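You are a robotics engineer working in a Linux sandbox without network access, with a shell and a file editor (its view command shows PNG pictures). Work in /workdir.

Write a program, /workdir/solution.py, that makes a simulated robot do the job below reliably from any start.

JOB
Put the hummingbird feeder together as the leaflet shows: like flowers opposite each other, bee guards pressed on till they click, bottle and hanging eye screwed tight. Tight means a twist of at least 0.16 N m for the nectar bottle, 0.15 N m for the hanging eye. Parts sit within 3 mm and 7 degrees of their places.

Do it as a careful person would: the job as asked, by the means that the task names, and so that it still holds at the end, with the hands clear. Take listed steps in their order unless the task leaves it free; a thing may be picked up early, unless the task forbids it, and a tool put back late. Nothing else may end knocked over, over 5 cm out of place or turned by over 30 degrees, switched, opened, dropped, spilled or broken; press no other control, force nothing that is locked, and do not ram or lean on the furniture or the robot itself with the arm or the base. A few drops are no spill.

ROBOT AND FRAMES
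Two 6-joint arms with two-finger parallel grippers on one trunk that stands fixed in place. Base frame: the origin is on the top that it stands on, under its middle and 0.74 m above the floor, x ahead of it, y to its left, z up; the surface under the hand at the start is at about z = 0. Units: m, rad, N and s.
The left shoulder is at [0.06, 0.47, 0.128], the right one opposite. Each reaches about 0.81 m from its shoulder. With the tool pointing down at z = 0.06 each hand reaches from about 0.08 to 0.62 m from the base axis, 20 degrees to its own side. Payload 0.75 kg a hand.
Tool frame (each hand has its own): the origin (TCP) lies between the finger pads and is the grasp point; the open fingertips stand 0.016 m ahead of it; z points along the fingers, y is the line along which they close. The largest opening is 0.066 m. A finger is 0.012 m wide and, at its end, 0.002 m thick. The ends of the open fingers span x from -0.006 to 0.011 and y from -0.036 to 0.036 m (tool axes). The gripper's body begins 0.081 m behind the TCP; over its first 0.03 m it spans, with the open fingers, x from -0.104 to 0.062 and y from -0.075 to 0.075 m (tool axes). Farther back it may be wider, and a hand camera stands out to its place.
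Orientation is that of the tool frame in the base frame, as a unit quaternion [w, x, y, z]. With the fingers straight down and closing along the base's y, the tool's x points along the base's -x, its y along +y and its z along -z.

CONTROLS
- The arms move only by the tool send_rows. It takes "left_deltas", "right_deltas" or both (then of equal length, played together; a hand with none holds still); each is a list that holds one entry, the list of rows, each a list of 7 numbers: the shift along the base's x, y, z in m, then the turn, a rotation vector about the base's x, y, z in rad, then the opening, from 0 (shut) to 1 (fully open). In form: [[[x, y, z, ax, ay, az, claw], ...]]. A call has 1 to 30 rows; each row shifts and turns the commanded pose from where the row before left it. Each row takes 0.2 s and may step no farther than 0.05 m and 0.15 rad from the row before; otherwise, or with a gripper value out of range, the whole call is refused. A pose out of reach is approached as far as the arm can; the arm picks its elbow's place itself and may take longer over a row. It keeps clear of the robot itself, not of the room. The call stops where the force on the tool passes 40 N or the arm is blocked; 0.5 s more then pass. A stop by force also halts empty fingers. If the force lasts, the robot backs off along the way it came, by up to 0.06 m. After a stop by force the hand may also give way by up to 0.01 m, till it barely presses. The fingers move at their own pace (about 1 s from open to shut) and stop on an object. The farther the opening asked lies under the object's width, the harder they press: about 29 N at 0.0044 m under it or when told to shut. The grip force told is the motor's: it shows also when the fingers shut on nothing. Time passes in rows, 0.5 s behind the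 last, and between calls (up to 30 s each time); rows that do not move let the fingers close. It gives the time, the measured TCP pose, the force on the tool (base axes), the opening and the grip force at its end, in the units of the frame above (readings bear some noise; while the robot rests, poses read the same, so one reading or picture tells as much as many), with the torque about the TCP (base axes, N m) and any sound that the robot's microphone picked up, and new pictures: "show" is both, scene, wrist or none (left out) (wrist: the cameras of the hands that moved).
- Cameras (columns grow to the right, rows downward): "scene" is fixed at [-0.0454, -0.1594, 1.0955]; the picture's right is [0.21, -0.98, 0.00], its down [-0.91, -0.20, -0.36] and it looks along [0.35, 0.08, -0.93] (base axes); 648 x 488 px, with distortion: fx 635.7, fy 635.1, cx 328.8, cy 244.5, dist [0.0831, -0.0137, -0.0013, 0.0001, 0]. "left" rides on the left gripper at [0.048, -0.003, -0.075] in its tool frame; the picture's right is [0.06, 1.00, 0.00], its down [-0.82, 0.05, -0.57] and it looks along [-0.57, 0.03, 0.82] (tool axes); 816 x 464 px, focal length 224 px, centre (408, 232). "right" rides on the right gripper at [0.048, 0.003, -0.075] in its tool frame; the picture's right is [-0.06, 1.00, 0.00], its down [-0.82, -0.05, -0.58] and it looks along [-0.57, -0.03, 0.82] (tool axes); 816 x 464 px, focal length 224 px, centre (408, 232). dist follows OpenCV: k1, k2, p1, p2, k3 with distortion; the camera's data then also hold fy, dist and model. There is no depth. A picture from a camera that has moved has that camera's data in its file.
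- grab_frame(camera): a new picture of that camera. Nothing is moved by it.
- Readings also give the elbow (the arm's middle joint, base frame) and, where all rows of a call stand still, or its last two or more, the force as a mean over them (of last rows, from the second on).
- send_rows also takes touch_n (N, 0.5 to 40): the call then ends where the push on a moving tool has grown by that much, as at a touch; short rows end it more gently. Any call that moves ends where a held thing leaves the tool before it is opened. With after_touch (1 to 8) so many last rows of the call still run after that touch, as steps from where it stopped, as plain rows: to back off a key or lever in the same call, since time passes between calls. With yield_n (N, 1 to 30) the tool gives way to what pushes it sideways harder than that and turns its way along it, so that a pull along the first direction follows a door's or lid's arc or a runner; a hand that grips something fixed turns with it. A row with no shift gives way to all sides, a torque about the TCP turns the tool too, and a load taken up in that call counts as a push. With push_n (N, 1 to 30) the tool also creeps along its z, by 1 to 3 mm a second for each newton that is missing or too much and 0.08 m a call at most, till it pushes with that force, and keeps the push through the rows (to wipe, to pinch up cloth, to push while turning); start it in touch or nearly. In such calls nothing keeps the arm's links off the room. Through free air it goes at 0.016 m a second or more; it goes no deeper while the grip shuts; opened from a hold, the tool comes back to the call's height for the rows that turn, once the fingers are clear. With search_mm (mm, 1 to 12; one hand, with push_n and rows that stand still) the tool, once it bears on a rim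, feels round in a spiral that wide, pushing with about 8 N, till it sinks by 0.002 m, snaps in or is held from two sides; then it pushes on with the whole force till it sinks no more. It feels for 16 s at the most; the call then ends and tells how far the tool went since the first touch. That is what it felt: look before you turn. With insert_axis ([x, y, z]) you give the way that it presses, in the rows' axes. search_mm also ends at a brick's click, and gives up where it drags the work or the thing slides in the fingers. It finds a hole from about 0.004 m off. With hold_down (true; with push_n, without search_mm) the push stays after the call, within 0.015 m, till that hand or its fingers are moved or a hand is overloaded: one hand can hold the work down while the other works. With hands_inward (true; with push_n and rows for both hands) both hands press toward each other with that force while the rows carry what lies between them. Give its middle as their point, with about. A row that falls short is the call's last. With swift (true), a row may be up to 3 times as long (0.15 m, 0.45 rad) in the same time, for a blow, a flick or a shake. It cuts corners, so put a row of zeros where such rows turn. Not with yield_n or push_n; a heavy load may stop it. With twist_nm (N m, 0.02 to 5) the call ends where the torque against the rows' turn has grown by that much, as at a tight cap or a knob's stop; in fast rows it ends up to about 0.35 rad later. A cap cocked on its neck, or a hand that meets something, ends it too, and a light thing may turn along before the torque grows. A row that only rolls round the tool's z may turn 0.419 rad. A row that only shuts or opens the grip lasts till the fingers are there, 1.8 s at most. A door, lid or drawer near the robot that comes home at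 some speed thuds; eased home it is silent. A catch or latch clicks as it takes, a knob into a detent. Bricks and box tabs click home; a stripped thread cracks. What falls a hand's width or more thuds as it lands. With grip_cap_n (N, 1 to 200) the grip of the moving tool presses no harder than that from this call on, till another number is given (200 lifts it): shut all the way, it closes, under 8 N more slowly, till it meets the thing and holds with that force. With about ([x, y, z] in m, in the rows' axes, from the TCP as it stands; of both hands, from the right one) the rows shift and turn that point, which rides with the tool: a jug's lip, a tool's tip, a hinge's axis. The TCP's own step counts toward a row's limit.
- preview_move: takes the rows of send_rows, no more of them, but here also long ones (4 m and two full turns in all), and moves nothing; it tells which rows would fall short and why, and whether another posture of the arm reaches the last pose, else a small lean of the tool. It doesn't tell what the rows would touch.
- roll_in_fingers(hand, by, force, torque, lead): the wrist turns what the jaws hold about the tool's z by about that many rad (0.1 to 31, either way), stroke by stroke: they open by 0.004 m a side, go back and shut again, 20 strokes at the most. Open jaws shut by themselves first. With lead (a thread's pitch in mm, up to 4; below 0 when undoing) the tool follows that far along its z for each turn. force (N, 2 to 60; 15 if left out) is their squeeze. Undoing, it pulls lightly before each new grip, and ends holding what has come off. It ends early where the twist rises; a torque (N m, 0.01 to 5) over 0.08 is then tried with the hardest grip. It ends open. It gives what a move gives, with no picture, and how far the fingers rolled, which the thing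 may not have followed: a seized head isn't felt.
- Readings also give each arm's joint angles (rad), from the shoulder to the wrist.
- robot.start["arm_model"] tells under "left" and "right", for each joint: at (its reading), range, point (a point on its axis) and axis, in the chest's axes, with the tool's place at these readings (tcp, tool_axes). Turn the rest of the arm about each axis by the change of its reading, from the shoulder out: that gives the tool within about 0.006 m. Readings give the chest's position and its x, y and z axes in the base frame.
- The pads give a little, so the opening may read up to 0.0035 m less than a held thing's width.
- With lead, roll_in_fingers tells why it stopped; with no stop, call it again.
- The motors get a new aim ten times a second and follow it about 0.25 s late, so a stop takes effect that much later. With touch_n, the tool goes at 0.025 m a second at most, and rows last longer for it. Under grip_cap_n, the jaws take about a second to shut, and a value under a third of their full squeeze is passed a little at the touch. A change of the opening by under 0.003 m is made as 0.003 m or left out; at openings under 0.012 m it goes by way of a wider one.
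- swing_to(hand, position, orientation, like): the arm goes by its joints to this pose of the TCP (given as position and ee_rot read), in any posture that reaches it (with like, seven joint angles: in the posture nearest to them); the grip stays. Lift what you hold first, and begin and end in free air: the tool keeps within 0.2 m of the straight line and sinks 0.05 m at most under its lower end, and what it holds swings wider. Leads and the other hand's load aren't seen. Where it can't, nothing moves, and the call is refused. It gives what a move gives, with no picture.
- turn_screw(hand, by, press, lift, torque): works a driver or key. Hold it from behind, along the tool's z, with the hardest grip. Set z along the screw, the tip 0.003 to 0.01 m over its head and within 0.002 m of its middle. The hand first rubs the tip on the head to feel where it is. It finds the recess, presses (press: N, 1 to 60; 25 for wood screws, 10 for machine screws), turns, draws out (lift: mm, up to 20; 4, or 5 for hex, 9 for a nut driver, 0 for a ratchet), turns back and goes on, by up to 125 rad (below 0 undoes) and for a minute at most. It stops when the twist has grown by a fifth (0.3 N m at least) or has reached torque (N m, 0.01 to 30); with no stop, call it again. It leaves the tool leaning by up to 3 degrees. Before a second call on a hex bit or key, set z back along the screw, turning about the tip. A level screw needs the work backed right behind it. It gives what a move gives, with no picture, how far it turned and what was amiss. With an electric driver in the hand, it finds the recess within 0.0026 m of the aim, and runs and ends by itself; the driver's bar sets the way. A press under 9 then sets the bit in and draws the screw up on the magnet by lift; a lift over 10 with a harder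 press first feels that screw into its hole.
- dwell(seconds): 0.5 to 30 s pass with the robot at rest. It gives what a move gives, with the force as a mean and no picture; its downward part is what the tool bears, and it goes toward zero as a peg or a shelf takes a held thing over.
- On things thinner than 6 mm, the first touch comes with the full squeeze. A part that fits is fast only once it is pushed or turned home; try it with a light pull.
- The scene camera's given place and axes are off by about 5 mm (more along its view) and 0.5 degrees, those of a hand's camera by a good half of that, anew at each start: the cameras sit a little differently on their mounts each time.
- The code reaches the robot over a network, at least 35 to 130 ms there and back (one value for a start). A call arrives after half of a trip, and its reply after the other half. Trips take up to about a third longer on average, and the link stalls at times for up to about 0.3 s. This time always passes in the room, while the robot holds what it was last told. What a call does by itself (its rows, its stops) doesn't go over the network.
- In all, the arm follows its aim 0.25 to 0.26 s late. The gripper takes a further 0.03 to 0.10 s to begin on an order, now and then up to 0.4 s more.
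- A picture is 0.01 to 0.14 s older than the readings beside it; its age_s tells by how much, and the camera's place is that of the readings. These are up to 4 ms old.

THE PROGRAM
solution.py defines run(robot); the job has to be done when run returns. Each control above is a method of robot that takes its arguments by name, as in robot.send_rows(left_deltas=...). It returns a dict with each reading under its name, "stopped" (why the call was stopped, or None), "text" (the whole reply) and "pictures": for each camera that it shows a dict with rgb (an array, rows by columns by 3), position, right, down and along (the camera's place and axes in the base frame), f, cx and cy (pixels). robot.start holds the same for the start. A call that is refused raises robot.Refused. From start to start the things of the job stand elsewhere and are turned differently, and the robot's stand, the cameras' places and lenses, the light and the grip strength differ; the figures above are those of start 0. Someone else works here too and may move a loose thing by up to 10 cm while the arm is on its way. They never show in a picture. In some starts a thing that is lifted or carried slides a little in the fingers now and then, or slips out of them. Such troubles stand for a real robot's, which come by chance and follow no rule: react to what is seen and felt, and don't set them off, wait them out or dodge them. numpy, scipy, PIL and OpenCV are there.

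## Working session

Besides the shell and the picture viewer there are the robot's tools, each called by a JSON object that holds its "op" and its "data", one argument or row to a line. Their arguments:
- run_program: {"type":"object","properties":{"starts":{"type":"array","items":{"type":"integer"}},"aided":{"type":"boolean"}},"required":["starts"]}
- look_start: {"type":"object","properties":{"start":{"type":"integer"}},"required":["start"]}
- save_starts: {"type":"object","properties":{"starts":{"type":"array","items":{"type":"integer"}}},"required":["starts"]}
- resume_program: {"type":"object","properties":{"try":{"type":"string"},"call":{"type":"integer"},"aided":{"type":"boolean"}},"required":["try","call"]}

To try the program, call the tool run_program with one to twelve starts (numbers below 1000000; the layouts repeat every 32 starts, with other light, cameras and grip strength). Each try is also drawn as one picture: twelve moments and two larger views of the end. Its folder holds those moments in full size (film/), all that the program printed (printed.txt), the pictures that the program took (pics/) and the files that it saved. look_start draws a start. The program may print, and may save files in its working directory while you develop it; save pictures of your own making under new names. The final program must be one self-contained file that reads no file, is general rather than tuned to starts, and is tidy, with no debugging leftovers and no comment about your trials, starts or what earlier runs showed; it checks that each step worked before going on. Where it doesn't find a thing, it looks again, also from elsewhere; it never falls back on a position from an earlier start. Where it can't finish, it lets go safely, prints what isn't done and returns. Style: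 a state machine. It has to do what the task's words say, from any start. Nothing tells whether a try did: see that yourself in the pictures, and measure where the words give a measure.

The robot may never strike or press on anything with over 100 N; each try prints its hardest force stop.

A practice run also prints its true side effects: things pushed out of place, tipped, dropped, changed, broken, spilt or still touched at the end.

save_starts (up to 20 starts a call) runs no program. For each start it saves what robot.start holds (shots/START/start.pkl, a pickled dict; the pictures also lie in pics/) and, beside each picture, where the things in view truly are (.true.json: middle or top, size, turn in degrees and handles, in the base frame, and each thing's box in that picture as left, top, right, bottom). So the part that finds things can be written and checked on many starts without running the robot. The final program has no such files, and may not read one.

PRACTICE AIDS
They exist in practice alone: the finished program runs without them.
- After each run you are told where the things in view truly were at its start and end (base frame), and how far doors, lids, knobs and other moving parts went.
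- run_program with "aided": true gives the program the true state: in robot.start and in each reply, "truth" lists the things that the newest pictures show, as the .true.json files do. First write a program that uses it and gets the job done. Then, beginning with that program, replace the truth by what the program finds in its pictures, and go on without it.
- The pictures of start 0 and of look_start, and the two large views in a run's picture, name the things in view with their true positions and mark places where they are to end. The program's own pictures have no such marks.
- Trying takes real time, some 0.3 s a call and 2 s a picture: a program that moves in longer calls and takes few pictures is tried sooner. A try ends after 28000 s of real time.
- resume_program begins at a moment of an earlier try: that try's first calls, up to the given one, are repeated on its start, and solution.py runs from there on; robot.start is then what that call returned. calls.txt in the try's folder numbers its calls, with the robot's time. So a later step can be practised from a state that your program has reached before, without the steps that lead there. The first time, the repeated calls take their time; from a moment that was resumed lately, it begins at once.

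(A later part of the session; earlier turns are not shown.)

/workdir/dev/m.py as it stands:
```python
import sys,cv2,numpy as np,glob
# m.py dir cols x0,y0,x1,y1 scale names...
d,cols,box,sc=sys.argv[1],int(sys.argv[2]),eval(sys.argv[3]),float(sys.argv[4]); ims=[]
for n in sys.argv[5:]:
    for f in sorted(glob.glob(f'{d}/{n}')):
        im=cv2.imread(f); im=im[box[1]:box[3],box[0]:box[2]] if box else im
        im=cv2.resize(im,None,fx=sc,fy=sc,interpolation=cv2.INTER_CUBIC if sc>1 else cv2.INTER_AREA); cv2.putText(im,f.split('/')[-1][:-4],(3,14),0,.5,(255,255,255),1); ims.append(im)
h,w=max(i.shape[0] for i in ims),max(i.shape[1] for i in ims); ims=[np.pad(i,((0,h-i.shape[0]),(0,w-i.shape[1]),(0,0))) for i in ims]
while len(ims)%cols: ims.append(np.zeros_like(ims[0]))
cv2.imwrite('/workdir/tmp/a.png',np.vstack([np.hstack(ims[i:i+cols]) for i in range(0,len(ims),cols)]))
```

```bash
cd /workdir && cat src/80_machine* && cat src/70_mounting*
```

```text
# ------------------------------------------------------------ state machine

State = enum.Enum("State", "CALIBRATE SURVEY RING FLOWERS GUARDS BOTTLE MOAT EYE FINISH RECOVER")
MOST_FASTENINGS, MOST_TROUBLES, MOST_MOVES = 2, 9, 40
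SETBACKS = (Trouble, ValueError, LookupError, ArithmeticError, cv2.error)


class Job:
    """Each state makes one move and names the next state; any trouble leads to RECOVER and a new survey."""

    def __init__(self, robot):
        self.scene = Scene(robot)
        self.handling = Handling(self.scene)
        self.mounting = Mounting(self.scene, self.handling)
        self.visits, self.troubles, self.fastenings = (collections.Counter() for _ in range(3))
        self.shots = None

    def run(self):
        state = State.CALIBRATE
        while state:
            self.visits[state] += 1
            try:
                state = getattr(self, state.name.lower())() if self.visits[state] <= MOST_MOVES else self.finish()
            except Surprise:
                continue
            except SETBACKS as trouble:
                print(f"{state.name}: {trouble}")
                self.troubles[state] += 1
                state = State.RECOVER if self.troubles[state] <= MOST_TROUBLES else self.finish()

    def next_loose(self, *kinds):
        """The part of these kinds to take next, or None if all are on."""
        if not self.scene.wanting(*kinds):
            return None
        if not self.scene.loose(*kinds):
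            strays = [kind for kind in kinds if kind in SMALL_KINDS and self.scene.missing(kind)]
            if not any(map(self.handling.rescue, strays)):
                self.handling.uncover()
            raise Trouble(f"no loose {' or '.join(kind.name for kind in kinds)} is to be seen")
        return min(self.scene.loose(*kinds), key=lambda part: self.scene.right.distance(part.place))

    def advance(self, kinds, mount, fasten):
        """Makes one move towards having these parts on and fast; False if they are."""
        resting = [part for part in self.scene.mounted(*kinds) if not part.fast]
        part = resting[0] if resting else self.next_loose(*kinds)
        if resting and part.kind in SMALL_KINDS and self.fastenings[part] >= MOST_FASTENINGS:
            self.scene.unmount(part)
            self.handling.rescue(part.kind)
            raise Trouble(f"the {part.kind.name} has to be put on anew")
        for_ring = PERCH_RING in kinds and not resting
        arm, reach = (self.scene.left, RING_REACH) if for_ring else (self.scene.right, WORK_REACH)
        if part and not self.handling.stage(arm, reach):
            self.fastenings[part] += bool(resting)
            (fasten if resting else mount)(part)
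        return part is not None

    def calibrate(self):
        shots = self.scene.tour()
        self.scene.place_base([shot.view() for shot in shots], ANYHOW)
        self.scene.calibrate_both()
        self.shots = shots if self.scene.base_stands_as_in([shot.view() for shot in shots]) else None
        return State.SURVEY

    def survey(self):
        shots, self.shots = self.shots or self.scene.tour(), None
        self.scene.survey([shot.view() for shot in shots])
        for further in (self.scene.overlook_all, self.scene.sweep, self.scene.overlook_all):
            if self.scene.missing(*LOOSE_KINDS) or self.scene.unsure and further != self.scene.sweep:
                shots += further()
                self.scene.survey([shot.view() for shot in shots])
        return State.RING

    def ring(self):
        busy = self.advance([PERCH_RING], self.mounting.ring, self.mounting.brush)
        return State.RING if busy else State.FLOWERS

    def flowers(self):
        busy = self.advance([PINK_FLOWER, WHITE_FLOWER], self.mounting.flower, self.mounting.recheck)
        return State.FLOWERS if busy else State.GUARDS

    def guards(self):
        busy = self.advance([BEE_GUARD], self.mounting.guard, self.mounting.press)
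        return State.GUARDS if busy else State.BOTTLE

    def bottle(self):
        busy = self.advance([NECTAR_BOTTLE], self.mounting.bottle, self.mounting.screw_again)
        return State.BOTTLE if busy else State.MOAT

    def moat(self):
        busy = self.advance([ANT_MOAT], self.mounting.moat, self.mounting.recheck)
        return State.MOAT if busy else State.EYE

    def eye(self):
        busy = self.advance([HANGING_EYE], self.mounting.eye, self.mounting.screw_again)
        return State.EYE if busy else State.FINISH

    def recover(self):
        self.handling.free_hands()
        return State.SURVEY if self.visits[State.SURVEY] else State.CALIBRATE

    def finish(self):
        try:
            self.handling.free_hands()
        except SETBACKS as trouble:
            print(f"The hands did not get home: {trouble}")
        left = [kind.name for kind in LOOSE_KINDS if sum(part.fast for part in self.scene.mounted(kind)) < kind.count]
        print(f"Not done: {', '.join(left)}." if left else "The feeder is put together.")


def run(robot):
    Job(robot).run()


# ----------------------------------------------------------------- mounting

RING_RELEASE, OVER_BASE, GUARD_HEIGHT = 0.0325, 0.038, 0.0145
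PROBES = np.array([[0, 0, 0], [0, 0, 0], [1, 0, 0], [-1, 0, 0], [0, 1, 0], [0, -1, 0]]) * 0.0013
SEATED = [0.001, 0.001, 0.004, 0.05, 0.05, 0.1]
ROLL_END = 2.7
Thread = collections.namedtuple("Thread", "seat pitch length period")
THREADS = {NECTAR_BOTTLE: Thread(BOTTLE_SEAT, 0.003, 26, 0.01), HANGING_EYE: Thread(EYE_SEAT, 0.0012, 45, math.pi)}
TIGHT = 0.33


class Mounting:
    """Puts the parts on the base. Each method makes one move and checks it."""

    def __init__(self, scene, handling):
        self.scene, self.handling, self.base, self.arm = scene, handling, scene.base, scene.right

    def plan(self, part, spots, leans=(0.0,), arms=None, spins=every(24)):
        """A move that brings the part to one of these spots on the base; one that is out of reach is brought nearer."""
        def bonus(hand, spot):
            """The camera is to face the base's middle; for a thread the wrist is to have room to roll on."""
            if part.kind in THREADS:
                return -0.5 * self.arm.joints_for(hand)[5] if self.arm.ease(hand) > 0 else NEVER
            return 0.8 * unit(-self.base.pose[:2, :2] @ spot[:2]) @ hand[:2, 0]

        def goals(grasp):
            poses = [(self.base.pose @ frame(spot, about_z(spin)), spot) for spot in spots for spin in spins]
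            return [(bonus(pose @ grasp, spot), pose) for pose, spot in poses]

        move = self.handling.plan(part, arms or [self.arm], leans, goals, self.base.whole) if part.upright else None
        if move is None:
            self.handling.prepare(part)
        return move

    def locate_stud(self, view):
        """Where the picture has the end of the bottle's stud; the part under it tells its height."""
        under = self.scene.mounted(NECTAR_BOTTLE, ANT_MOAT)[-1]
        found = fit(view, under.shape, under.pose, [0.005, 0.005, 0.004] + [0.001] * 3, WIDE)
        if not found.good(0.45):
            raise Trouble(f"the {under.kind.name} is not where it was")
        end = carry(found.pose, UP * (STUD_END - under.seat[2, 3]))
        stud = fit(view, STUD, frame(end), [0.002, 0.002, 0.0003] + [0.001] * 3, (6, 4, 3, 2))
        return stud.pose[:3, 3] if under.kind is ANT_MOAT and stud.good(0.45, 12) else end

    def base_in(self, view):
        """The base's pose as a picture has it."""
        found = self.scene.fit_base(view, self.base.pose)
        if not found.good(0.45, 40):
            raise Trouble("the base is not where it was")
        self.scene.note(self.base, levelled(found.pose))
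        return found.pose

    def locate(self, view, spot):
        """Where the picture has a spot of the base or, once the bottle is on, the end of its stud."""
        return self.locate_stud(view) if self.scene.mounted(NECTAR_BOTTLE) else carry(self.base_in(view), spot)

    def locate_mark(self, view, spot, mark, origin):
        """Where the picture has a spot of the base, by a shape that stands under it at origin; None if none shows."""
        base = self.base_in(view)
        for pose in (base, spun_to_spouts(view, base, self.scene.mounted(*ON_SPOUTS))):
            close = fit_holes(view, mark, pose @ frame(origin), 0.006)
            if close.good(0.7, 12):
                seen = carry(close.pose, spot - origin)
                yaw = heading(seen - carry(base, UP * spot[2])) - heading(spot)
                self.scene.note(self.base, on_table(*self.base.place, yaw))
                return seen
        return None

    def peek_at(self, move, spot, peek):
        """Where a spot is seen past the held part, which is held back by peek, and farther if it covers a spout."""
        for back in peek + np.array([0.0, 0.007, 0.014, 0.007]):
            expected = carry(self.base.pose, spot)
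            move.arm.travel(move.hand_for(expected + UP * 0.02 - (move.goal @ move.grasp)[:3, 0] * back))
            view = self.handling.look_in_hand(move, 0.001)
            if move.part.kind not in ON_SPOUTS:
                return self.locate(view, spot)
            seen = self.locate_mark(view, spot, SPOUT, spot * [1, 1, 0])
            if seen is not None and norm(seen - expected) < 0.015:
                return seen
        raise Trouble(f"the spout for the {move.part.kind.name} is not to be seen")

    def insert(self, move, spot, entry, enough, peek=0.0, hover=0.004):
        """Lines the held part up over a spot of the base and lowers it in, at least enough; gives the spot as seen."""
        def off(target):
            return (arm.pose @ move.held)[:3, 3] - target

        def line_up(target):
            if (arm.pose @ move.held)[2, 2] < math.cos(0.22):
                raise Trouble(f"the {name} sits askew in the fingers")
            if norm(off(target)[:2]) > 0.0007 or off(target)[2] > hover + 0.004:
                arm.settle(move.hand_for(target + UP * hover), point=move.held[:3, 3])

        arm, name = move.arm, move.part.kind.name
        for attempt, probe in enumerate(PROBES):
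            target = self.peek_at(move, spot, peek + 0.004 * (attempt % 2) * (peek > 0)) + probe
            line_up(target)
            if not peek:
                target = self.locate(self.handling.look_in_hand(move, 0.001), spot) + probe
                line_up(target)
            above, push = arm.pose, arm.push
            arm.descend(shifted(above, -UP * (off(target)[2] + entry)), 0.002)
            on_rim = move.part.kind is BEE_GUARD and norm(off(target)[:2]) > 0.0015 and arm.push > push + 4
            depth, slipped = -off(target)[2], self.handling.slipped(move)
            depth = max(depth, -off(target)[2])
            if depth > enough and not slipped and not on_rim:
                return target
            arm.glide(shifted(above, UP * 0.01))
            if slipped:
                raise Trouble(f"the {name} has slipped in the fingers")
            if depth < -0.0045:
                raise Trouble(f"something is in the {name}'s way")
        raise Trouble(f"the {name} does not go in")

    def slip_on(self, move, spot, seat, peek):
        """Takes a part, slides it down over the pin that ends at the spot and lets it go on its seat."""
        self.handling.take(move)
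        target = self.insert(move, spot, 0.008, 0.0065, peek)
        move.arm.descend(move.hand_for(target + UP * (seat + 0.001 - spot[2])), 0.003, 0.002)
        self.release(move, frame([*spot[:2], seat], levelled(inverse(self.base.pose) @ move.goal)[:3, :3]), True)

    def sits(self, arm, part):
        """Whether a picture shows the part level on its seat, measured against the base where that is in view."""
        view, pose = arm.look(), part.pose
        if part.kind is BEE_GUARD:
            return fit_holes(view, SIEVE, pose, 0.005).good(0.7)
        base = self.scene.fit_base(view, self.base.pose)
        if base.good(0.45, 60):
            pose = base.pose @ part.seat
        if part.kind is PERCH_RING:
            view = view.without(ROUND_BASE.solids, pose @ inverse(part.seat))
        spins, agreement, play = (every(3) / 5, 0.58, 0.004) if part.kind in ON_SPOUTS else ([0.0], 0.42, 0.006)
        fits = [fit(view, part.close_shape, pose @ frame(axes=about_z(spin)), SEATED, (8, 5, 3, 2)) for spin in spins]
        found = max(fits, key=lambda option: option.agreement)
        return found.good(agreement) and found.pose[2, 3] - pose[2, 3] < play and found.pose[2, 2] > math.cos(0.12)

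    def release(self, move, seat, fast, aside=None):
        """Lets go of a part and checks that it sits there, if need be with a second look from higher up."""
        arm, part = move.arm, move.part
        self.handling.let_go(move, self.base.pose @ seat, aside)
        self.scene.mount(part, seat)
        if not self.sits(arm, part):
            arm.glide(shifted(arm.pose, UP * 0.015), 0.01)
            if not self.sits(arm, part):
                raise Trouble(f"the {part.kind.name} does not sit on its place")
        part.fast = fast

    def hand_over(self, spot):
        """A pose with the fingertips at a spot of the base and the camera towards the base's middle."""
        top = carry(self.base.pose, spot)
        hands = [frame(top, hand_axes(yaw)) @ frame(-TIP) for yaw in every(24)]
        return max(hands, key=lambda hand: self.handling.comfort(self.arm, hand, 0.0, self.base.whole)
                   + unit(self.base.place - top[:2]) @ hand[:2, 0])

    def inspect(self, part):
        """Looks again at a part that did not seem to sit; gives whether it does."""
        self.scene.use(self.arm)
        self.arm.opening = FULL_OPENING
        for height in (0.04, 0.07):
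            if not part.fast:
                self.arm.travel(self.hand_over(part.seat[:3, 3] + UP * (height + max(0.04 - part.seat[2, 3], 0.0))))
                if not self.scene.mounted(NECTAR_BOTTLE):
                    self.base_in(self.arm.look())
                part.fast = self.sits(self.arm, part)
        return part.fast

    def recheck(self, part):
        if not self.inspect(part):
            raise Trouble(f"the {part.kind.name} still does not sit on its place")

    def ring(self, ring):
        """The ring is let go with the fingertips just over the base, and brushed outwards so as not to hang on it."""
        move = self.plan(ring, [UP * RING_RELEASE], SMALL_LEANS[:7], self.scene.arms, every(8))
        if move:
            arm = move.arm
            self.handling.take(move)
            arm.travel(shifted(move.goal @ inverse(move.held), UP * 0.032))
            spin = inverse(levelled(self.base.pose)) @ move.goal
            for height in (0.013, 0.0):
                centre = self.locate(self.handling.look_in_hand(move), UP * OVER_BASE)
                hand = frame(centre, (self.base.pose @ spin)[:3, :3]) @ inverse(move.held)
                lowest = carry(hand, np.vstack(fingers(arm.width)))[:, 2].min()
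                arm.settle(shifted(hand, UP * (height + centre[2] - lowest)), 0.001)
            outwards = unit((hand[:3, 3] - centre) * [1, 1, 0])
            self.release(move, frame(UP * RING_SEAT, spin[:3, :3]), True, 0.007 * outwards)

    def brush(self, ring):
        """Pushes the wall of a ring that hangs on the base's shoulder outwards, one side after the other."""
        for side in circle(0.058, OVER_BASE, count=4):
            if self.inspect(ring):
                return
            hand, outwards = self.hand_over(side), self.base.pose[:3, :2] @ unit(side[:2]) * 0.012
            self.arm.opening = 0.0
            self.arm.travel(shifted(hand, UP * 0.025))
            self.arm.grip(0.0)
            for shift in (0.0, outwards, outwards + UP * 0.03):
                self.arm.glide(shifted(hand, shift), 0.003)
        self.recheck(ring)

    def flower(self, flower):
        """Like flowers go on opposite spouts."""
        taken = {round(heading(other.seat[:3, 3]) / (math.pi / 2) - 0.5) % 4: other.kind
                 for other in self.scene.mounted(PINK_FLOWER, WHITE_FLOWER)}
        spouts = [k for k in range(4) if k not in taken and taken.get((k + 2) % 4, flower.kind) is flower.kind
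                  and flower.kind not in (taken.get((k + 1) % 4), taken.get((k + 3) % 4))]
        move = self.plan(flower, [SPOUTS[k] + UP * SPOUT_TOP for k in spouts], SMALL_LEANS[:5])
        if move:
            spot = (inverse(self.base.pose) @ move.goal)[:3, 3]
            self.slip_on(move, spot, FLOWER_SEAT, 0.022)

    def guard(self, guard):
        """A guard slides down its spout by itself once its mouth is over the tip."""
        spouts = [spout for spout in SPOUTS
                  if all(norm(other.seat[:2, 3] - spout[:2]) > 0.01 for other in self.scene.mounted(BEE_GUARD))]
        move = self.plan(guard, [spout + UP * SPOUT_TOP for spout in spouts], SMALL_LEANS[:5])
        if move:
            spot = (inverse(self.base.pose) @ move.goal)[:3, 3]
            clicks = self.scene.link.clicks
            self.handling.take(move)
            self.insert(move, spot, 0.006, 0.0046, 0.014)
            clicked = self.scene.link.clicks > clicks
            self.release(move, frame([*spot[:2], GUARD_SEAT if clicked else GUARD_REST]), clicked)

    def press(self, guard):
        """Presses a guard with the shut fingertips, harder and harder, till it clicks."""
        arm, spot, clicks = self.arm, guard.seat[:3, 3] + UP * GUARD_HEIGHT, self.scene.link.clicks
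        self.scene.use(arm)
        arm.opening = 0.0
        for probe in PROBES[1:5]:
            hand, top = self.hand_over(spot), carry(self.base.pose, spot)
            arm.travel(shifted(hand, UP * 0.015 - hand[:3, 0] * 0.01))
            arm.grip(0.0, 40)
            view = arm.look()
            seen = self.locate_mark(view, spot, SIEVE, guard.seat[:3, 3])
            hand = shifted(hand, (self.locate(view, spot) if seen is None else seen) - top + 0.6 * probe)
            arm.settle(shifted(hand, UP * 0.003), 0.001)
            for push in (4, 10, 15, 20, 25, 29, 33):
                stopped = arm.bear(arm.solve(hand), push)
                guard.fast, sunk = self.scene.link.clicks > clicks, arm.pose[2, 3] < hand[2, 3] - 0.006
                if guard.fast or stopped or sunk:
                    break
            arm.anchor()
            arm.bear(arm.solve(hand), 0)
            arm.glide(shifted(hand, UP * 0.025))
            if guard.fast:
                guard.seat[2, 3] = GUARD_SEAT
                return
            if sunk:
                break
        raise Trouble("a bee guard has not clicked")

    def bottle(self, bottle):
        spot = UP * COLLAR_TOP
        move = self.plan(bottle, [spot])
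        if move:
            self.handling.take(move)
            self.insert(move, spot, 0.004, 0.0018, hover=0.006)
            self.screw(move)

    def moat(self, moat):
        spot = UP * STUD_END
        move = self.plan(moat, [spot])
        if move:
            self.slip_on(move, spot, MOAT_SEAT, 0.032)

    def eye(self, eye):
        """Starts the eye on its thread, holding it by the hub, where it cannot swing."""
        spot = UP * STUD_END
        move = self.plan(eye, [spot])
        if move:
            self.handling.take(move)
            for _ in range(3):
                self.insert(move, spot, 0.004, 0.001, 0.018)
                if self.catches(move):
                    self.release(move, self.on_thread(move, EYE_SEAT + 0.003), False)
                    return
            raise Trouble("the hanging eye does not catch its thread")

    def catches(self, move):
        """Gives the eye its first turn, about its own axis; gives whether the feeder then follows a light pull."""
        arm, hand = self.arm, self.arm.pose
        foot, rolls = frame((hand @ move.held)[:3, 3]), np.linspace(0, ROLL_END - arm.joints[5], 5)
        path = [foot @ frame(axes=about_z(-roll)) @ inverse(foot) @ hand for roll in rolls]
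        arm.must(arm.through([arm.bearing(arm.solve(pose), 9) for pose in path]), free=False)
        hand = arm.pose
        arm.glide(shifted(hand, UP * 0.01), 0.003)
        view, foot = self.handling.look_in_hand(move, 0.0015), (arm.pose @ move.held)[:3, 3]
        fits = [fit(view, MOAT, frame(foot - UP * gap), HIGH_UP, WIDE) for gap in (0.014, 0.026)]
        moat = max(fits, key=lambda found: found.merit)
        caught = moat.good(0.4) and foot[2] - moat.pose[2, 3] < 0.019
        arm.glide(hand if caught else shifted(hand, UP * 0.025), 0.003)
        return caught

    def on_thread(self, move, height):
        """The seat of a held part that is on its thread at this height; the base is noted to stand under it."""
        pose = move.arm.pose @ move.held
        self.scene.note(self.base, on_table(*pose[:2, 3], heading(self.base.pose[:3, 0])))
        return frame(UP * height, levelled(inverse(self.base.pose) @ pose)[:3, :3])

    def screw_again(self, part):
        """Takes a new grip on a part that is on its thread but not yet tight."""
        grasps = [grasp for grasp in part.grip.grasps(part.pose, 0.0) if self.arm.ease(part.pose @ grasp) > 0.05]
        if not grasps:
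            raise Trouble(f"the {part.kind.name} is out of reach")
        move = Move(self.arm, part, min(grasps, key=lambda grasp: self.arm.solve(part.pose @ grasp)[5]), part.pose)
        self.handling.seize(move)
        self.screw(move)

    def screw(self, move):
        """Turns the held part down its thread with the wrist, taking a new grip after each stroke, and tightens it."""
        arm, part, thread = self.arm, move.part, THREADS[move.part.kind]
        foot = (arm.pose @ move.held)[:3, 3]
        hand, travel, turned = frame([*foot[:2], 0.0], arm.pose[:3, :3]), max(foot[2] - thread.seat, 0.0), 0.0
        lowest, lead, tight = arm.pose[2, 3] - travel, thread.pitch / (2 * math.pi), False

        def joints(height, roll):
            return np.r_[arm.solve(shifted(hand, UP * height))[:5], roll]

        while not tight and turned < 1.5 * thread.length:
            height, start = arm.pose[2, 3], arm.joints[5]
            arm.bear(joints(height, start), 9)
            stopped = arm.bear(joints(height - lead * (ROLL_END - start), ROLL_END), 9, twist_nm=0.1)
            arm.anchor()
            height, roll, self.handling.carrying = arm.pose[2, 3], arm.joints[5], None
            turned += max(roll - start, 0.5)
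            self.scene.mount(part, self.on_thread(move, thread.seat))
            if stopped or turned > thread.length:
                tight = self.tighten(joints(height, roll))
            if not tight:
                roll = arm.joints[5]
                back = (roll + ROLL_END) % thread.period - ROLL_END if roll > -ROLL_END else roll
                self.regrip(move, joints(height, roll), joints(lowest + max(travel - lead * turned, 0.0), back))
        self.release(move, part.seat, tight)
        if not tight:
            raise Trouble(f"the {part.kind.name} is not screwed tight")

    def regrip(self, move, q, anew):
        self.arm.bear(q, 0)
        self.arm.grip(max(move.grip.opening, 0.046))
        self.arm.bear(anew, 0)
        self.arm.grip(0.0)
        self.handling.check_grip(move)

    def tighten(self, q):
        """Turns on till the wrist lags by the twist wanted, pressing so that the base does not turn along."""
        arm, tight = self.arm, False
        for push in (16, 21, 25):
            q[5] = arm.joints[5]
            arm.bear(q, push)
            for _ in range(8):
                q[5] += 0.012
                stopped = arm.bear(q, push)
                tight = (arm.aim[5] - arm.joints[5]) * STIFFNESS[5] > TIGHT
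                if tight or stopped:
                    break
            if tight or stopped:
                break
        arm.anchor()
        q[5] = arm.joints[5]
        arm.bear(q, 0)
        return tight
```

```bash
cd /workdir && cat src/60_handling* && cat src/55_scene*
```

```text
# ----------------------------------------------------------------- handling

SMALL_LEANS = np.radians([0, 12, -12, 24, -24, 36, -36, 48, -48])
RIGHTING_LEANS, OVERTURNING_LEANS, LYING_LEANS = (np.radians([sign * lean for lean in range(*span) for sign in (1, -1)])
                                                  for span in ((45, 96, 5), (95, 146, 5), (50, 171, 10)))
MOST_COMFORT = 2.0
RING_REACH, WORK_REACH, FOOTPRINT = 0.62, 0.47, PERCH_RING.radius + 0.002
WORK_AREA = np.array([[x, y] for x in np.arange(0.08, 0.52, 0.015) for y in np.arange(-0.42, 0.3, 0.015)])


def backed(hand, distance):
    return hand @ frame(-UP * distance)


class Move:
    """A way to take a part with one arm and to bring it to a goal; held is the part's pose in the hand."""

    def __init__(self, arm, part, grasp, goal):
        self.arm, self.part, self.grasp, self.goal = arm, part, grasp, goal
        self.grip, self.overlap, self.held = part.grip, part.overlap(grasp), None

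    @property
    def gripped(self):
        return -0.0045 < self.arm.width - self.grip.width < 0.003

    def hand_for(self, spot):
        """The hand, turned as planned, that has the held part's foot at this spot."""
        return frame(spot, (self.goal @ self.grasp)[:3, :3]) @ frame(-self.held[:3, 3])


class Handling:
    """Plans and makes the moves of single parts."""

    def __init__(self, scene):
        self.scene, self.room, self.carrying = scene, scene.room, None
        self.latest, self.failed, self.hiders = [], [], [NECTAR_BOTTLE, ANT_MOAT, FEEDER_BASE]

    def comfort(self, arm, hand, opening, without, overlap=0.0, least=0.003):
        """How well a pose of the hand suits the arm's joints and the room; one that led to trouble suits less."""
        ease = arm.ease(hand)
        if ease >= 0.03:
            ease = min(ease, arm.ease(shifted(hand, UP * 0.03)), arm.ease(backed(hand, max(overlap, 0.04))))
        if ease < 0.03:
            return NEVER
        body = np.vstack([arm.body(hand), arm.body(backed(hand, 0.04))])
        pads = carry(hand, np.vstack(mirrored(FINGER, opening)))
        gap = min(self.room.gap(np.vstack([body, pads]), [*without, "table"]), body[:, 2].min(), 10 * pads[:, 2].min())
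        failures = sum(norm((pose - hand)[:3, 3]) < 0.03 and np.trace(pose[:3, :3].T @ hand[:3, :3]) > 2.75
                       for other, pose in self.failed if other is arm)
        return NEVER if gap < least else min(ease / 0.5, 1.0) + min(gap / 0.012, 1.0) - 0.5 * failures

    def pick(self, arm, part, pose, lean):
        """The score of the best grasp with this lean of a part at this pose, and that grasp."""
        options = [(NEVER, None)]
        for grasp in part.grip.grasps(pose, lean):
            hand = pose @ grasp
            low = carry(hand, np.vstack(mirrored(FINGER, part.grip.opening)))[:, 2].min()
            hand = shifted(hand, UP * max(0.0, 0.0015 - low))
            score = self.comfort(arm, hand, part.grip.opening, part.whole, part.overlap(grasp))
            options.append((score, inverse(pose) @ hand))
        return max(options, key=lambda option: option[0])

    def plan(self, part, arms, leans, goals, without=()):
        """The best move to one of goals(grasp), pairs of a bonus and a pose; None if there is none."""
        best, record = None, NEVER
        for arm, lean in itertools.product(arms, leans):
            taking, grasp = self.pick(arm, part, part.pose, lean)
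            if taking > NEVER:
                width, overlap = part.grip.width + 0.008, part.overlap(grasp)
                for bonus, goal in sorted(goals(grasp), key=lambda option: -option[0]):
                    score = taking + bonus - 2 * part.upright * abs(lean)
                    if score + MOST_COMFORT < record:
                        break
                    score += self.comfort(arm, goal @ grasp, width, [*part.whole, *without], overlap)
                    if score > record:
                        best, record = Move(arm, part, grasp, goal), score
        return best

    def handy_spots(self, part, count):
        """The best free places for a part, with their bonus: near the base, where the right hand works well."""
        right, base = self.scene.right, self.scene.base
        room = self.room.margin(WORK_AREA, [part]) - part.kind.radius - 0.012
        ranked = sorted(((25 * min(free, 0.05) - 12 * max(abs(right.distance(place) - 0.35) - 0.09, 0.0)
                          - 2 * norm(place - base.place) - norm(place - part.place), place)
                         for place, free in zip(WORK_AREA, room) if free > 0.008), key=lambda spot: -spot[0])
        spots = []
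        for bonus, place in ranked:
            if len(spots) < count and all(norm(place - other) > 0.045 for _, other in spots):
                spots.append((bonus, place))
        return spots

    def righting(self, part):
        """The best move that stands a lying part up, or else turns one that is on its head as far as halfway."""
        def goals(grasp):
            back = unit(np.cross(UP, grasp[:3, 2]))
            return [(bonus - 3 * tilt - 80 * drop,
                     shifted(part.kind.resting(place, about_z(yaw) @ turn(back * tilt)), UP * drop))
                    for tilt, drop in ends for bonus, place in spots for yaw in every(18)]

        spots = self.handy_spots(part, 8)
        if part.pose[2, 2] < -0.5:
            leans, ends = OVERTURNING_LEANS, [(part.kind.halfway, drop) for drop in (0.0, 0.006, 0.015)]
        else:
            leans, ends = RIGHTING_LEANS, [(tilt, 0.0) for tilt in np.arange(0, part.kind.slack + 0.001, 0.07)]
        return self.plan(part, self.scene.arms, leans, goals)

    def shifting(self, part):
        """The best move to a handier place; a lying part is to lie so that the right hand can stand it up."""
        goals = []
        for bonus, place in self.handy_spots(part, 50 if part.upright else 20):
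            for yaw in every(12):
                goal = part.kind.resting(place, about_z(yaw) @ part.pose[:3, :3])
                if not part.upright:
                    chance = max(self.pick(self.scene.right, part, goal, lean)[0] for lean in np.radians([55, -55]))
                    goals.append((bonus + max(chance, -3.0), goal))
                elif norm(place - part.place) > 0.03:
                    goals.append((bonus, goal))
        return self.plan(part, self.scene.arms, SMALL_LEANS if part.upright else LYING_LEANS, lambda grasp: goals)

    def apart(self, part, place):
        """How far a part is from a place on the table."""
        return min(norm(place - disc[:2]) - disc[2] for piece in part.whole for disc in self.room.things[piece])

    def in_the_way(self, parts, place, spare):
        return [part for part in parts if self.apart(part, place) < FOOTPRINT + spare]

    def relocation(self, arm, reach, movable=()):
        """The best move of the base towards an arm's reach; movable parts may be in the way at the goal."""
        def cost(place):
            far = arm.distance(place) - reach + 0.01
            crowd = len(self.in_the_way(movable, place, 0.012)) + 0.3 * len(self.in_the_way(movable, place, 0.03))
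            crowd += any(part.kind is NECTAR_BOTTLE for part in self.in_the_way(movable, place, 0.04))
            return crowd + 5 * norm(place - base.place) + 6 * abs(far + 0.04) + (far > -0.01) * (4 + 40 * far)

        base = self.scene.base
        farthest = max(reach, arm.distance(base.place) - 0.03)
        margins = self.room.margin(WORK_AREA, [*base.whole, *movable])
        spots = [(-cost(place), place) for place, free in zip(WORK_AREA, margins)
                 if free > FOOTPRINT + 0.01 and norm(place) > 0.18 and 0.3 < arm.distance(place) < farthest]
        goals = [(bonus - 0.2 * abs(wrap(spin)), on_table(*place, heading(base.pose[:3, 0]) + spin))
                 for bonus, place in spots for spin in every(12)]
        return self.plan(base, self.scene.arms, SMALL_LEANS, lambda grasp: goals, movable)

    def clearing(self, parts, place, radius):
        """A move that takes one of the parts out of a circle on the table."""
        def removal(part):
            if part is self.scene.base:
                return self.relocation(self.scene.right, WORK_REACH)
            return part.kind.slack and not part.upright and self.righting(part) or self.shifting(part)

        self.room.things["reserved"] = [(*place, radius, -1.0)]
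        move = next(filter(None, map(removal, parts)), None)
        del self.room.things["reserved"]
        return move

    def prepare(self, part):
        """Stands a part up or brings it to a handier place, or else moves a neighbour that keeps the hands from it."""
        others = sorted(self.scene.loose(*LOOSE_KINDS), key=lambda other: self.apart(other, part.place))
        others.append(self.scene.base)
        near = [other for other in others if other is not part and self.apart(other, part.place) < 0.08]
        move = None if part.upright else self.righting(part)
        move = move or self.shifting(part) or self.clearing(near, part.place, 0.08)
        if move is None:
            if part.kind in SMALL_KINDS:
                self.lay_aside(part.kind, carry(part.pose, part.kind.skin), [part])
            raise Trouble(f"neither hand can take the {part.kind.name} as it lay")
        self.set_down(move)

    def uncover(self):
        """Moves the next of the big parts aside, as it may hide a small one."""
        for kind in self.hiders:
            parts = [self.scene.base] if kind is FEEDER_BASE else self.scene.loose(kind)
            move = self.clearing(parts, parts[0].place, 0.05) if parts else None
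            if move:
                self.set_down(move)
                self.hiders = [other for other in self.hiders if other is not kind] + [kind]
                return

    def pinch(self, cells, without):
        """The best pose of the right hand round a lump of these cells, and the opening for it."""
        arm, middle, options = self.scene.right, cells.mean(axis=0), []
        for yaw, lean, depth in itertools.product(every(24), SMALL_LEANS[:5], (0.009, 0.007, 0.005, 0.003, 0.001)):
            axes = hand_axes(yaw, lean)
            across = (cells - middle) @ axes[:, 1]
            hand = frame(middle - UP * depth + axes[:, 1] * (across.min() + across.max()) / 2, axes) @ frame(-TIP)
            opening = min(np.ptp(across) + 0.012, FULL_OPENING)
            score = self.comfort(arm, hand, opening, without, least=0.0005) + 200 * depth - 30 * opening - abs(lean)
            options.append((score, hand, opening))
        return max(options, key=lambda option: option[0])

    def lay_aside(self, kind, cells, without=()):
        """Takes a small part that fills these cells, however it lies, and lays it on a free place of the table."""
        arm, (score, hand, opening) = self.scene.right, self.pinch(cells, without)
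        ends = [frame([*place, kind.radius], hand_axes(yaw)) @ frame(-TIP)
                for _, place in self.handy_spots(Part(NECTAR_BOTTLE, hand), 4) for yaw in every(8)]
        if score == NEVER or not ends:
            raise Trouble(f"the fingers cannot get round the {kind.name}")
        end = max(ends, key=lambda pose: self.comfort(arm, pose, opening, []))
        self.scene.use(arm)
        self.latest, arm.opening = [(arm, hand)], opening
        arm.travel(backed(hand, 0.04))
        arm.settle(backed(hand, 0.02), 0.0015, 3, -hand[:3, 2] * 0.008)
        arm.glide(hand, 0.004)
        arm.grip(0.0, 20)
        if arm.width < 0.004:
            raise Trouble(f"the fingers do not hold the {kind.name}")
        arm.glide(shifted(arm.pose, UP * 0.04), 0.006)
        arm.load = carry(inverse(hand), cells[spread(cells, 20)])
        arm.travel(shifted(end, UP * 0.025))
        arm.descend(end, 0.004)
        arm.grip(opening)

    def rescue(self, kind):
        """Lays aside a part that lies anyhow on the feeder, unless it stands on the stud; False if none is seen."""
        cells = self.scene.stray(kind)
        if cells is None:
            return False
        if cells[:, 2].max() > STUD_END and norm(cells[:, :2].mean(axis=0) - self.scene.base.place) < 0.006:
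            self.scene.mount(Part(kind, np.eye(4)), frame(RESTS[kind][0]))
        else:
            self.lay_aside(kind, cells)
        return True

    def stage(self, arm, reach):
        """One move towards having the base within an arm's reach, with room for the ring; False if that is so."""
        base = self.scene.base
        movable = [part for part in self.scene.loose(*LOOSE_KINDS) if part.kind is not PERCH_RING]
        while True:
            free = base.riders or self.room.margin(base.place[None], base.whole + movable)[0] > FOOTPRINT
            if free and arm.distance(base.place) < reach:
                move, place = None, base.place
                blocking = [] if base.riders else self.in_the_way(movable, base.place, 0.0)
                if not blocking:
                    return False
            else:
                move = self.relocation(arm, reach, movable)
                if move is None:
                    raise Trouble("there is no place for the base")
                place, blocking = move.goal[:2, 3], self.in_the_way(movable, move.goal[:2, 3], 0.012)
            move = self.clearing(blocking, place, FOOTPRINT) if blocking else move
            if move:
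                self.set_down(move)
                return True
            movable = [part for part in movable if part not in blocking]

    def seize(self, move):
        """Lines up over the part till two looks at it agree, and grips it."""
        arm, part, grip = move.arm, move.part, move.grip
        self.latest = [(arm, pose @ move.grasp) for pose in (part.pose, move.goal)]
        self.scene.use(arm)
        arm.opening, planned, axis = grip.opening, part.place, part.pose[:3, 2]
        for look in range(5):
            hover = backed(part.pose @ move.grasp, move.overlap + (0.0 if look else 0.04))
            arm.travel(hover if arm.ease(hover) > 0 else backed(part.pose @ move.grasp, move.overlap))
            before = part.place
            self.scene.sight(arm, part)
            if norm(part.place - planned) > 0.025 or angle_between(part.pose[:3, 2], axis) > 0.4:
                raise Surprise
            if look and norm(part.place - before) < 0.002:
                break
        hand = part.pose @ move.grasp
        arm.settle(backed(hand, move.overlap - 0.008), 0.0015, 3, -hand[:3, 2] * 0.008)
        arm.glide(hand, 0.004)
        if norm(arm.pose[:3, 3] - hand[:3, 3]) > 0.003:
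            arm.settle(hand, 0.002, 2, -hand[:3, 2] * 0.02)
        arm.grip(0.0, grip.force)
        held = inverse(arm.pose) @ part.pose
        move.held = shifted(held, [0.0, -carry(held @ move.grasp, grip.pad)[1], 0.0])
        self.check_grip(move)

    def take(self, move):
        self.seize(move)
        self.carrying, move.arm.load = move, carry(move.held, move.part.hull)
        self.scene.lift(move.part)
< truncated lines 277-356 >
... y, radius, top in FIXTURES]
ANYHOW = [0.02, 0.02, 0.02, 0.05, 0.05, 0.05]
SWINGS = np.radians([12, -12, 24, -24, 36, -36, 50, -50])
ON_STUD = [0.001, 0.001, 0.001, 0.005, 0.005, 0.2]
LIKELY, SURE = 0.1, 0.3


class Scene:
    """What is known of the parts, and the arms that look at them."""

    def __init__(self, robot):
        self.link, self.room, self.chance = Link(robot), Room(), np.random.default_rng(0)
        self.left, self.right = self.arms = [Arm(self.link, self.room, side) for side in ("left", "right")]
        self.base, self.parts, self.unsure, self.tours = Part(FEEDER_BASE, np.eye(4)), [], [], 0

    def loose(self, *kinds):
        return [part for part in self.parts if part.kind in kinds and part.seat is None]

    def mounted(self, *kinds):
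        return [part for part in self.base.riders if part.kind in kinds]

    def note(self, part, pose):
        part.pose = pose
        self.room.things[part] = part.kind.cylinders(pose)
        for rider in part.riders:
            self.note(rider, pose @ rider.seat)

    def mount(self, part, seat):
        if part.seat is None:
            self.base.riders.append(part)
        part.seat = seat
        self.note(part, self.base.pose @ seat)

    def unmount(self, part):
        self.base.riders.remove(part)
        self.lift(part)

    def lift(self, part):
        for lifted in part.whole:
            self.room.things.pop(lifted, None)
        part.views = []

    def use(self, arm):
        """Sends the other arm home."""
        other = self.left if arm is self.right else self.right
        if norm((other.pose - other.home)[:3, 3]) > 0.08:
            other.travel(other.home)

    def tour(self):
        """Pictures of the whole table, each time from somewhat different places."""
        shots = []
        for arm in self.arms:
            self.use(arm)
            arm.opening = FULL_OPENING
            for lookout in LOOKOUTS:
                x, y, yaw = lookout + self.chance.uniform(-1, 1, 3) * [0.025, 0.025, 30] * (self.tours > 0)
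                axes = hand_axes(math.radians(yaw) * arm.sense)
                poses = (frame([x, y * arm.sense, z], axes) for z in (0.22, 0.25, 0.28))
                pose = next((p for p in poses if arm.ease(p) > 0.02 and self.room.gap(arm.outline(p)) > 0.03), None)
                if pose is not None:
                    arm.travel(pose)
                    shots.append(arm.shoot())
        self.tours += 1
        return shots

    def overlook(self, places):
        """A picture from right above each of the places that a camera gets to."""
        shots = []
        for place in places:
            options = ((arm, frame([*place[:2], z], hand_axes(yaw, pitch)) @ frame(-arm.seat[:3, 3]))
                       for pitch in (0.0, 0.3, 0.6) for z in (0.26, 0.32) for arm in self.arms[::-1]
                       for yaw in every(12, self.chance.uniform(-1.5, 0.0)))
            for arm, pose in options:
                if arm.ease(pose) > 0.1 and self.room.gap(arm.outline(pose)) > 0.03:
                    self.use(arm)
                    arm.travel(pose)
                    shots.append(arm.shoot())
                    break
        return shots

    def sweep(self):
        """Pictures from right above all of the table."""
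        return self.overlook(SWEEP + self.chance.uniform(-0.03, 0.03, SWEEP.shape))

    def overlook_all(self):
        """Pictures from above the places where a part seems to be, and above things that may hide a missing one."""
        hiders = [tall.place for tall in [self.base] + self.loose(NECTAR_BOTTLE, ANT_MOAT)]
        hiders.append(self.room.things["holder"][0][:2])
        return self.overlook(self.unsure + hiders * (self.missing(*LOOSE_KINDS) > 0))

    def stray(self, kind):
        """The space that a part fills which has come to lie anyhow on the base or in the moat, as cells; or None."""
        arm, colour = self.right, kind.shape.colour
        self.use(arm)
        arm.opening = FULL_OPENING
        for rise, radius in [(0.14, 0.05)] * len(self.mounted(ANT_MOAT)) + [(0.0, 0.11)]:
            views = []
            for pose in Calibration(arm).stations(shifted(self.base.pose, UP * rise), self.chance, 8):
                arm.travel(pose)
                views.append(self.without_fixtures(arm.look()))
            for rider in self.base.riders:
                if rider.shape.colour == colour:
                    views = [view.without(rider.shape.solids, rider.pose, 4) for view in views]
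            cells = find_lump(views, colour, np.r_[self.base.place, 0.04 + rise], radius, self.room)
            if len(cells) > 0.6 * (kind.radius / MM) ** 2:
                return cells
        return None

    def wanting(self, *kinds):
        """How many parts of these kinds are not on the base."""
        return sum(kind.count for kind in kinds) - len(self.mounted(*kinds))

    def missing(self, *kinds):
        return self.wanting(*kinds) - len(self.loose(*kinds))

    def fit_base(self, view, guess, doubt=NEARLY, reaches=(10, 6, 4, 3, 2)):
        """Fits the base where the parts on it leave it in view."""
        def solids(*kinds):
            return [carry(part.seat, part.kind.skin) for part in self.mounted(*kinds)]

        view = view.without(solids(PINK_FLOWER, WHITE_FLOWER), guess, 4, STEMS)
        view = view.without(solids(BEE_GUARD, NECTAR_BOTTLE, ANT_MOAT, HANGING_EYE), guess, 4)
        shape = RINGED_BASE if self.mounted(PERCH_RING) else BASE
        found = fit(view, shape, guess, doubt, reaches)
        if found.good(0.3) and not found.good(0.85):
            others = [fit(view, shape, shifted(found.pose, UP * rise), doubt, (4, 3, 2)) for rise in (0.004, -0.004)]
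            found = max([found] + others, key=lambda option: option.agreement * (1.0 if option is found else 0.9))
        return found

    def find_base(self, view, doubt):
        """The best fit of the base anywhere in a picture, however it is turned."""
        best = Fit(self.base.pose)
        for guess in [self.base.pose] + BASE_PATTERN.proposals(view, 2):
            rough = fit(view, ROUND_BASE, frame(guess[:3, 3], self.base.pose[:3, :3]), doubt, (25, 16, 10, 6, 4))
            if rough.points:
                guess = spun_to_spouts(view, rough.pose, self.mounted(*ON_SPOUTS))
                best = max(best, self.fit_base(view, guess, doubt, (6, 4, 3, 2)), key=lambda found: found.merit)
        return best

    def place_base(self, views, doubt):
        best = max((self.find_base(view, doubt) for view in views), key=lambda found: found.agreement * found.merit)
        if not best.good(0.45, 60):
            raise Trouble("the base is not to be seen")
        self.note(self.base, levelled(best.pose))

    def base_stands_as_in(self, views):
        fits = [self.fit_base(view, self.base.pose) for view in views]
        return any(found.good(0.6, 60) and norm((found.pose - self.base.pose)[:2, 3]) < 0.01 for found in fits)

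    def calibrate(self, arm):
        """Calibrates an arm on the base; gives the pose from which it saw it best."""
        self.use(arm)
        calibration, posts = Calibration(arm), []
        for count, agreement in ((8, 0.72), (4, 0.68), (4, 0.6)):
            for pose in calibration.stations(self.base.pose, self.chance, count):
                arm.travel(pose)
                view = arm.look()
                found = self.find_base(view, ANYHOW)
                if found.good(agreement, 100):
                    calibration.add(view, found)
                    self.note(self.base, calibration.solve().base)
                    posts.append((found.merit, pose))
            if len(posts) >= 7:
                calibration.measure_fingers()
                solution = calibration.solve()
                if solution.agreeing >= 7:
                    arm.calibrated = True
                    self.note(self.base, solution.base)
                    return max(posts, key=lambda post: post[0])[1]
        arm.zero, arm.seat = np.zeros(6), calibration.seat
        raise Trouble(f"the {arm.side} arm's pictures of the base do not agree")

    def calibrate_both(self):
        """Calibrates the arms, then makes them agree on the base where both have last seen it.

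        The other parts have not been found yet, so room is left for low ones all round and for a standing bottle.
        """
        x, y = self.base.place
        bottles = [(*spot[:2], 0.06, 0.15) for spot in circle(0.25, 0.0, (x, y), 14)]
        self.room.things["unseen"] = [(x, y, 0.5, 0.06)] + bottles
        posts, places = {}, {}
        for arm in self.arms:
            posts[arm], places[arm] = self.calibrate(arm), self.base.pose
        for arm in self.arms * 2:
            self.use(arm)
            arm.travel(posts[arm])
            self.place_base([arm.look()], ON_TABLE)
            if norm((self.base.pose - places[arm])[:2, 3]) < 0.004:
                break
            places[arm] = self.base.pose
        self.note(self.base, reconcile(places))
        del self.room.things["unseen"]

    def without_fixtures(self, view):
        return view.without([LEAFLET], self.room.panel, 4).without(FIXTURE_SOLIDS, np.eye(4))

    def survey(self, views):
        """Finds the leaflet, the base, the loose parts and the bottle holder."""
        if "holder" not in self.room.things:
            self.room.put_leaflet(find_leaflet(views))
        views = [self.without_fixtures(view) for view in views]
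        self.place_base(views, ON_TABLE)
        for part in self.loose(*LOOSE_KINDS):
            self.lift(part)
        self.parts, self.unsure, whole_views = [], [], views
        for part in self.base.whole:
            views = [view.without([part.kind.skin], part.pose) for view in views]
        holder = self.room.things.pop("holder", None)
        for kind in LOOSE_KINDS:
            doubtful = [part for part in self.mounted(kind) if not part.fast]
            count = kind.count - len(self.mounted(kind)) + len(doubtful)
            for score, part in find_parts(views, kind, count, self.room) if count else ():
                if score < SURE and (score > -0.1 or self.missing(kind)):
                    self.unsure.append(part.place)
                if score > (LIKELY if self.missing(kind) else SURE):
                    self.parts.append(part)
                    self.note(part, part.pose)
                    views = [view.without(kind.lying_shape.solids, part.pose) for view in views]
            if len(self.loose(kind) + self.mounted(kind)) > kind.count:
                self.unmount(doubtful[-1])
        self.put_holder(holder[0][:2] if holder else None, views)
        self.find_riders(whole_views)

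    def find_riders(self, views):
        """Notes missing parts of the step at hand that turn out to rest on their places on the base."""
        for kind in next((kinds for kinds in STEPS if self.wanting(*kinds)), ()):
            for seat in (frame(spot, about_z(spin)) for spot in RESTS[kind] for spin in every(8) / 2):
                if self.missing(kind) and all(norm((rider.seat - seat)[:3, 3]) > 0.011 for rider in self.base.riders):
                    score, part = support(views, Part(kind, self.base.pose @ seat))
                    found = inverse(self.base.pose) @ part.pose
                    if score > SURE and norm((found - seat)[:2, 3]) < 0.005:
                        self.mount(part, frame(seat[:3, 3], found[:3, :3]))

    def put_holder(self, place, views):
        """The holder is under a bottle that stands at first; while no bottle is seen, one is allowed for in it."""
        standing = [bottle for bottle in self.loose(NECTAR_BOTTLE) if bottle.upright]
        if place is None:
            place = standing[0].place if standing else find_holder(views)
        self.room.things["holder"] = [(*place, 0.04, 0.15 if self.missing(NECTAR_BOTTLE) else 0.017)]
        for bottle in standing:
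            self.note(bottle, frame([*bottle.place, HOLDER_FLOOR * (norm(bottle.place - place) < 0.02)]))

    def sight(self, arm, part):
        """Looks at a part, a loose one if need be also around its place, and notes where it is."""
        def away(found):
            return norm(Part(part.kind, found.pose).place - part.place)

        view = arm.look()
        if part is self.base:
            found = self.fit_base(view, part.pose, ON_TABLE, WIDE)
        elif part.seat is not None:
            found = self.fit_on_thread(view, part)
        else:
            found = fit_close(view, part.kind, part.pose, part.views)
            part.views = [*part.views[-2:], view]
            others = [] if found.good(0.55) else sightings(view, part.kind)
            better = [other for other in others if other.good(max(found.agreement + 0.15, 0.55)) and away(other) < 0.03]
            found = min(better, key=away, default=found)
        if not found.good(0.35):
            raise Trouble(f"the {part.kind.name} is not where it was")
        self.note(part, levelled(found.pose) if part is self.base else found.pose)

    def fit_on_thread(self, view, part):
        """The moat, or else the bottle, tells where the feeder stands; the eye's own outline tells how it is turned."""
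        under = self.mounted(NECTAR_BOTTLE, ANT_MOAT)[-1]
        clear = view if part is under else view.without(EYE.solids, part.pose)
        found = fit(clear, under.shape, under.pose, HIGH_UP, WIDE)
        if found.good(0.35):
            self.note(self.base, shifted(self.base.pose, (found.pose - under.pose)[:3, 3]))
            if part is not under:
                fits = [fit(view, part.close_shape, part.pose @ frame(axes=about_z(spin)), ON_STUD, WIDE[2:])
                        for spin in wrap(every(6)) / 2]
                found = max(fits, key=lambda option: option.merit * (2 + option.pose[:3, 0] @ part.pose[:3, 0]))
                self.mount(part, frame(part.seat[:3, 3], self.base.pose[:3, :3].T @ found.pose[:3, :3]))
        return found

    def in_hand(self, arm, part, held, view):
        """A part's pose in the hand, as the picture shows it; it may have swung about the pads."""
        def fitted(swing):
            guess = arm.pose @ frame(part.grip.pad, about_y(swing)) @ frame(-part.grip.pad) @ held
            if shape is GUARD and part.upright:
                return fit_holes(view, SIEVE, guess, 0.0025)
            return fit(view, shape, guess, doubt, WIDE if shape is CAP else (8, 4, 3, 2), arm.pose[:3, :3])

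        shape = part.close_shape
        doubt = [0.002, 0.001, 0.002, 0.04 if shape is RING else 0.01, 0.04, 0.03]
        found = self.fit_base(view, arm.pose @ held) if part is self.base else fitted(0.0)
        if part.kind not in (FEEDER_BASE, NECTAR_BOTTLE) and not found.good(0.6):
            other = max(map(fitted, SWINGS), key=lambda option: option.merit)
            found = other if other.good(max(found.agreement + 0.2, 0.6)) else found
        return inverse(arm.pose) @ found.pose if found.good(0.35) else held
```

```bash
cd /workdir && cat dev/pm.py && python3 dev/pm.py 036_start245 4 None 0.5 212-263
```

```text
# pm.py run cols box scale calls... : montage by call number for unaided runs
import sys,glob,os,subprocess
run=sys.argv[1]; d=f'/workdir/runs/{run}'
calls=[int(l.split()[0]) for l in open(d+'/calls.txt') if 'grab_frame' in l]
pics=sorted((os.path.basename(f) for f in glob.glob(d+'/pics/*.png') if not os.path.basename(f).startswith('000')),key=lambda s:int(s.split('_')[0]))
assert len(pics)==len(calls),(len(pics),len(calls))
M=dict(zip(calls,pics)); want=[]
for a in sys.argv[5:]:
    lo,hi=(a.split('-')*2)[:2]; want+=[c for c in calls if int(lo)<=c<=int(hi)]
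print([(c,M[c]) for c in want])
subprocess.run(['python3','/workdir/dev/m.py',d+'/pics',*sys.argv[2:5],*[M[c] for c in want]])
[(212, '248_right.png'), (214, '250_right.png'), (216, '252_right.png'), (218, '254_right.png'), (220, '256_right.png'), (222, '259_right.png'), (224, '261_right.png'), (229, '266_right.png'), (231, '268_right.png'), (236, '273_right.png'), (238, '275_right.png'), (240, '278_right.png'), (245, '283_right.png'), (247, '285_right.png'), (254, '293_right.png'), (258, '297_right.png'), (260, '299_right.png'), (262, '301_right.png')]
```

```bash
cd /workdir && sed -n 275,345p src/60_handling*; awk '{print $1,$2,$4}' runs/036_start245/calls.txt | tail -1; grep -n grab_frame runs/036_start245/calls.txt | wc -l
```

```text
        self.carrying, move.arm.load = move, carry(move.held, move.part.hull)
        self.scene.lift(move.part)
        move.arm.glide(shifted(move.arm.pose, UP * 0.025), 0.01)
        self.look_in_hand(move)

    def check_grip(self, move):
        if not move.gripped:
            raise Trouble(f"the fingers do not hold the {move.part.kind.name} rightly")

    def look_in_hand(self, move, tolerance=0.0):
        """Notes how the part sits in the fingers, if that has changed; gives the view without the part."""
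        self.check_grip(move)
        view = move.arm.look()
        held = self.scene.in_hand(move.arm, move.part, move.held, view)
        if norm((held - move.held)[:3, 3]) > tolerance:
            move.held = held
        return view.without(move.part.kind.lying_shape.solids, move.arm.pose @ held)

    def slipped(self, move):
        """Whether the held part has swung or been pushed back in the fingers since the last look."""
        before = move.held
        self.look_in_hand(move, 0.0015)
        across, _, out = carry(move.held @ inverse(before), move.grip.pad) - move.grip.pad
        return angle_between(before[:3, 2], move.held[:3, 2]) > 0.15 or math.hypot(0.7 * across, min(out, 0.0)) > 0.0027

    def let_go(self, move, pose, aside=None):
        """Opens a little, brushes aside if asked to, and backs off along the fingers."""
        arm = move.arm
        arm.grip(arm.width + 0.009)
        self.carrying, arm.load = None, arm.load[:0]
        self.scene.note(move.part, pose)
        if aside is not None:
            arm.glide(shifted(arm.pose, aside), 0.002)
        arm.glide(backed(arm.pose, move.overlap), 0.01)

    def set_down(self, move):
        self.take(move)
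        self.lower(move)
        if move.part.shape is not CAP:
            self.scene.sight(move.arm, move.part)

    def lower(self, move):
        """Sets the held part on the table at the move's goal."""
        arm = move.arm
        arm.travel(shifted(move.goal @ inverse(move.held), UP * 0.02))
        self.look_in_hand(move)
        hand = move.goal @ inverse(move.held)
        arm.descend(hand, 0.004)
        arm.bear(arm.joints, 0)
        pose = arm.pose @ move.held
        self.let_go(move, levelled(pose) if pose[2, 2] > 0.9 else pose)

    def free_hands(self):
        """Puts what is still held back where it was taken, opens both hands and takes them home."""
        move, self.failed, self.latest = self.carrying, self.failed + self.latest, []
        if move and move.gripped:
            try:
                move.arm.anchor()
                move.arm.glide(shifted(move.arm.pose, UP * 0.02), 0.01)
                move.goal = move.part.pose
                self.lower(move)
            except Trouble as trouble:
                print(f"While putting the {move.part.kind.name} back: {trouble}")
        self.carrying = None
        for arm in self.scene.arms:
            arm.anchor()
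            arm.grip(arm.width + 0.012)
            arm.load = arm.load[:0]
            away = backed(arm.pose, 0.05)
            if self.room.gap(arm.outline(arm.pose)) < 0.03 and arm.ease(away) > 0:
                arm.glide(away, 0.01)
1204 2303.6 send_rows
418
```

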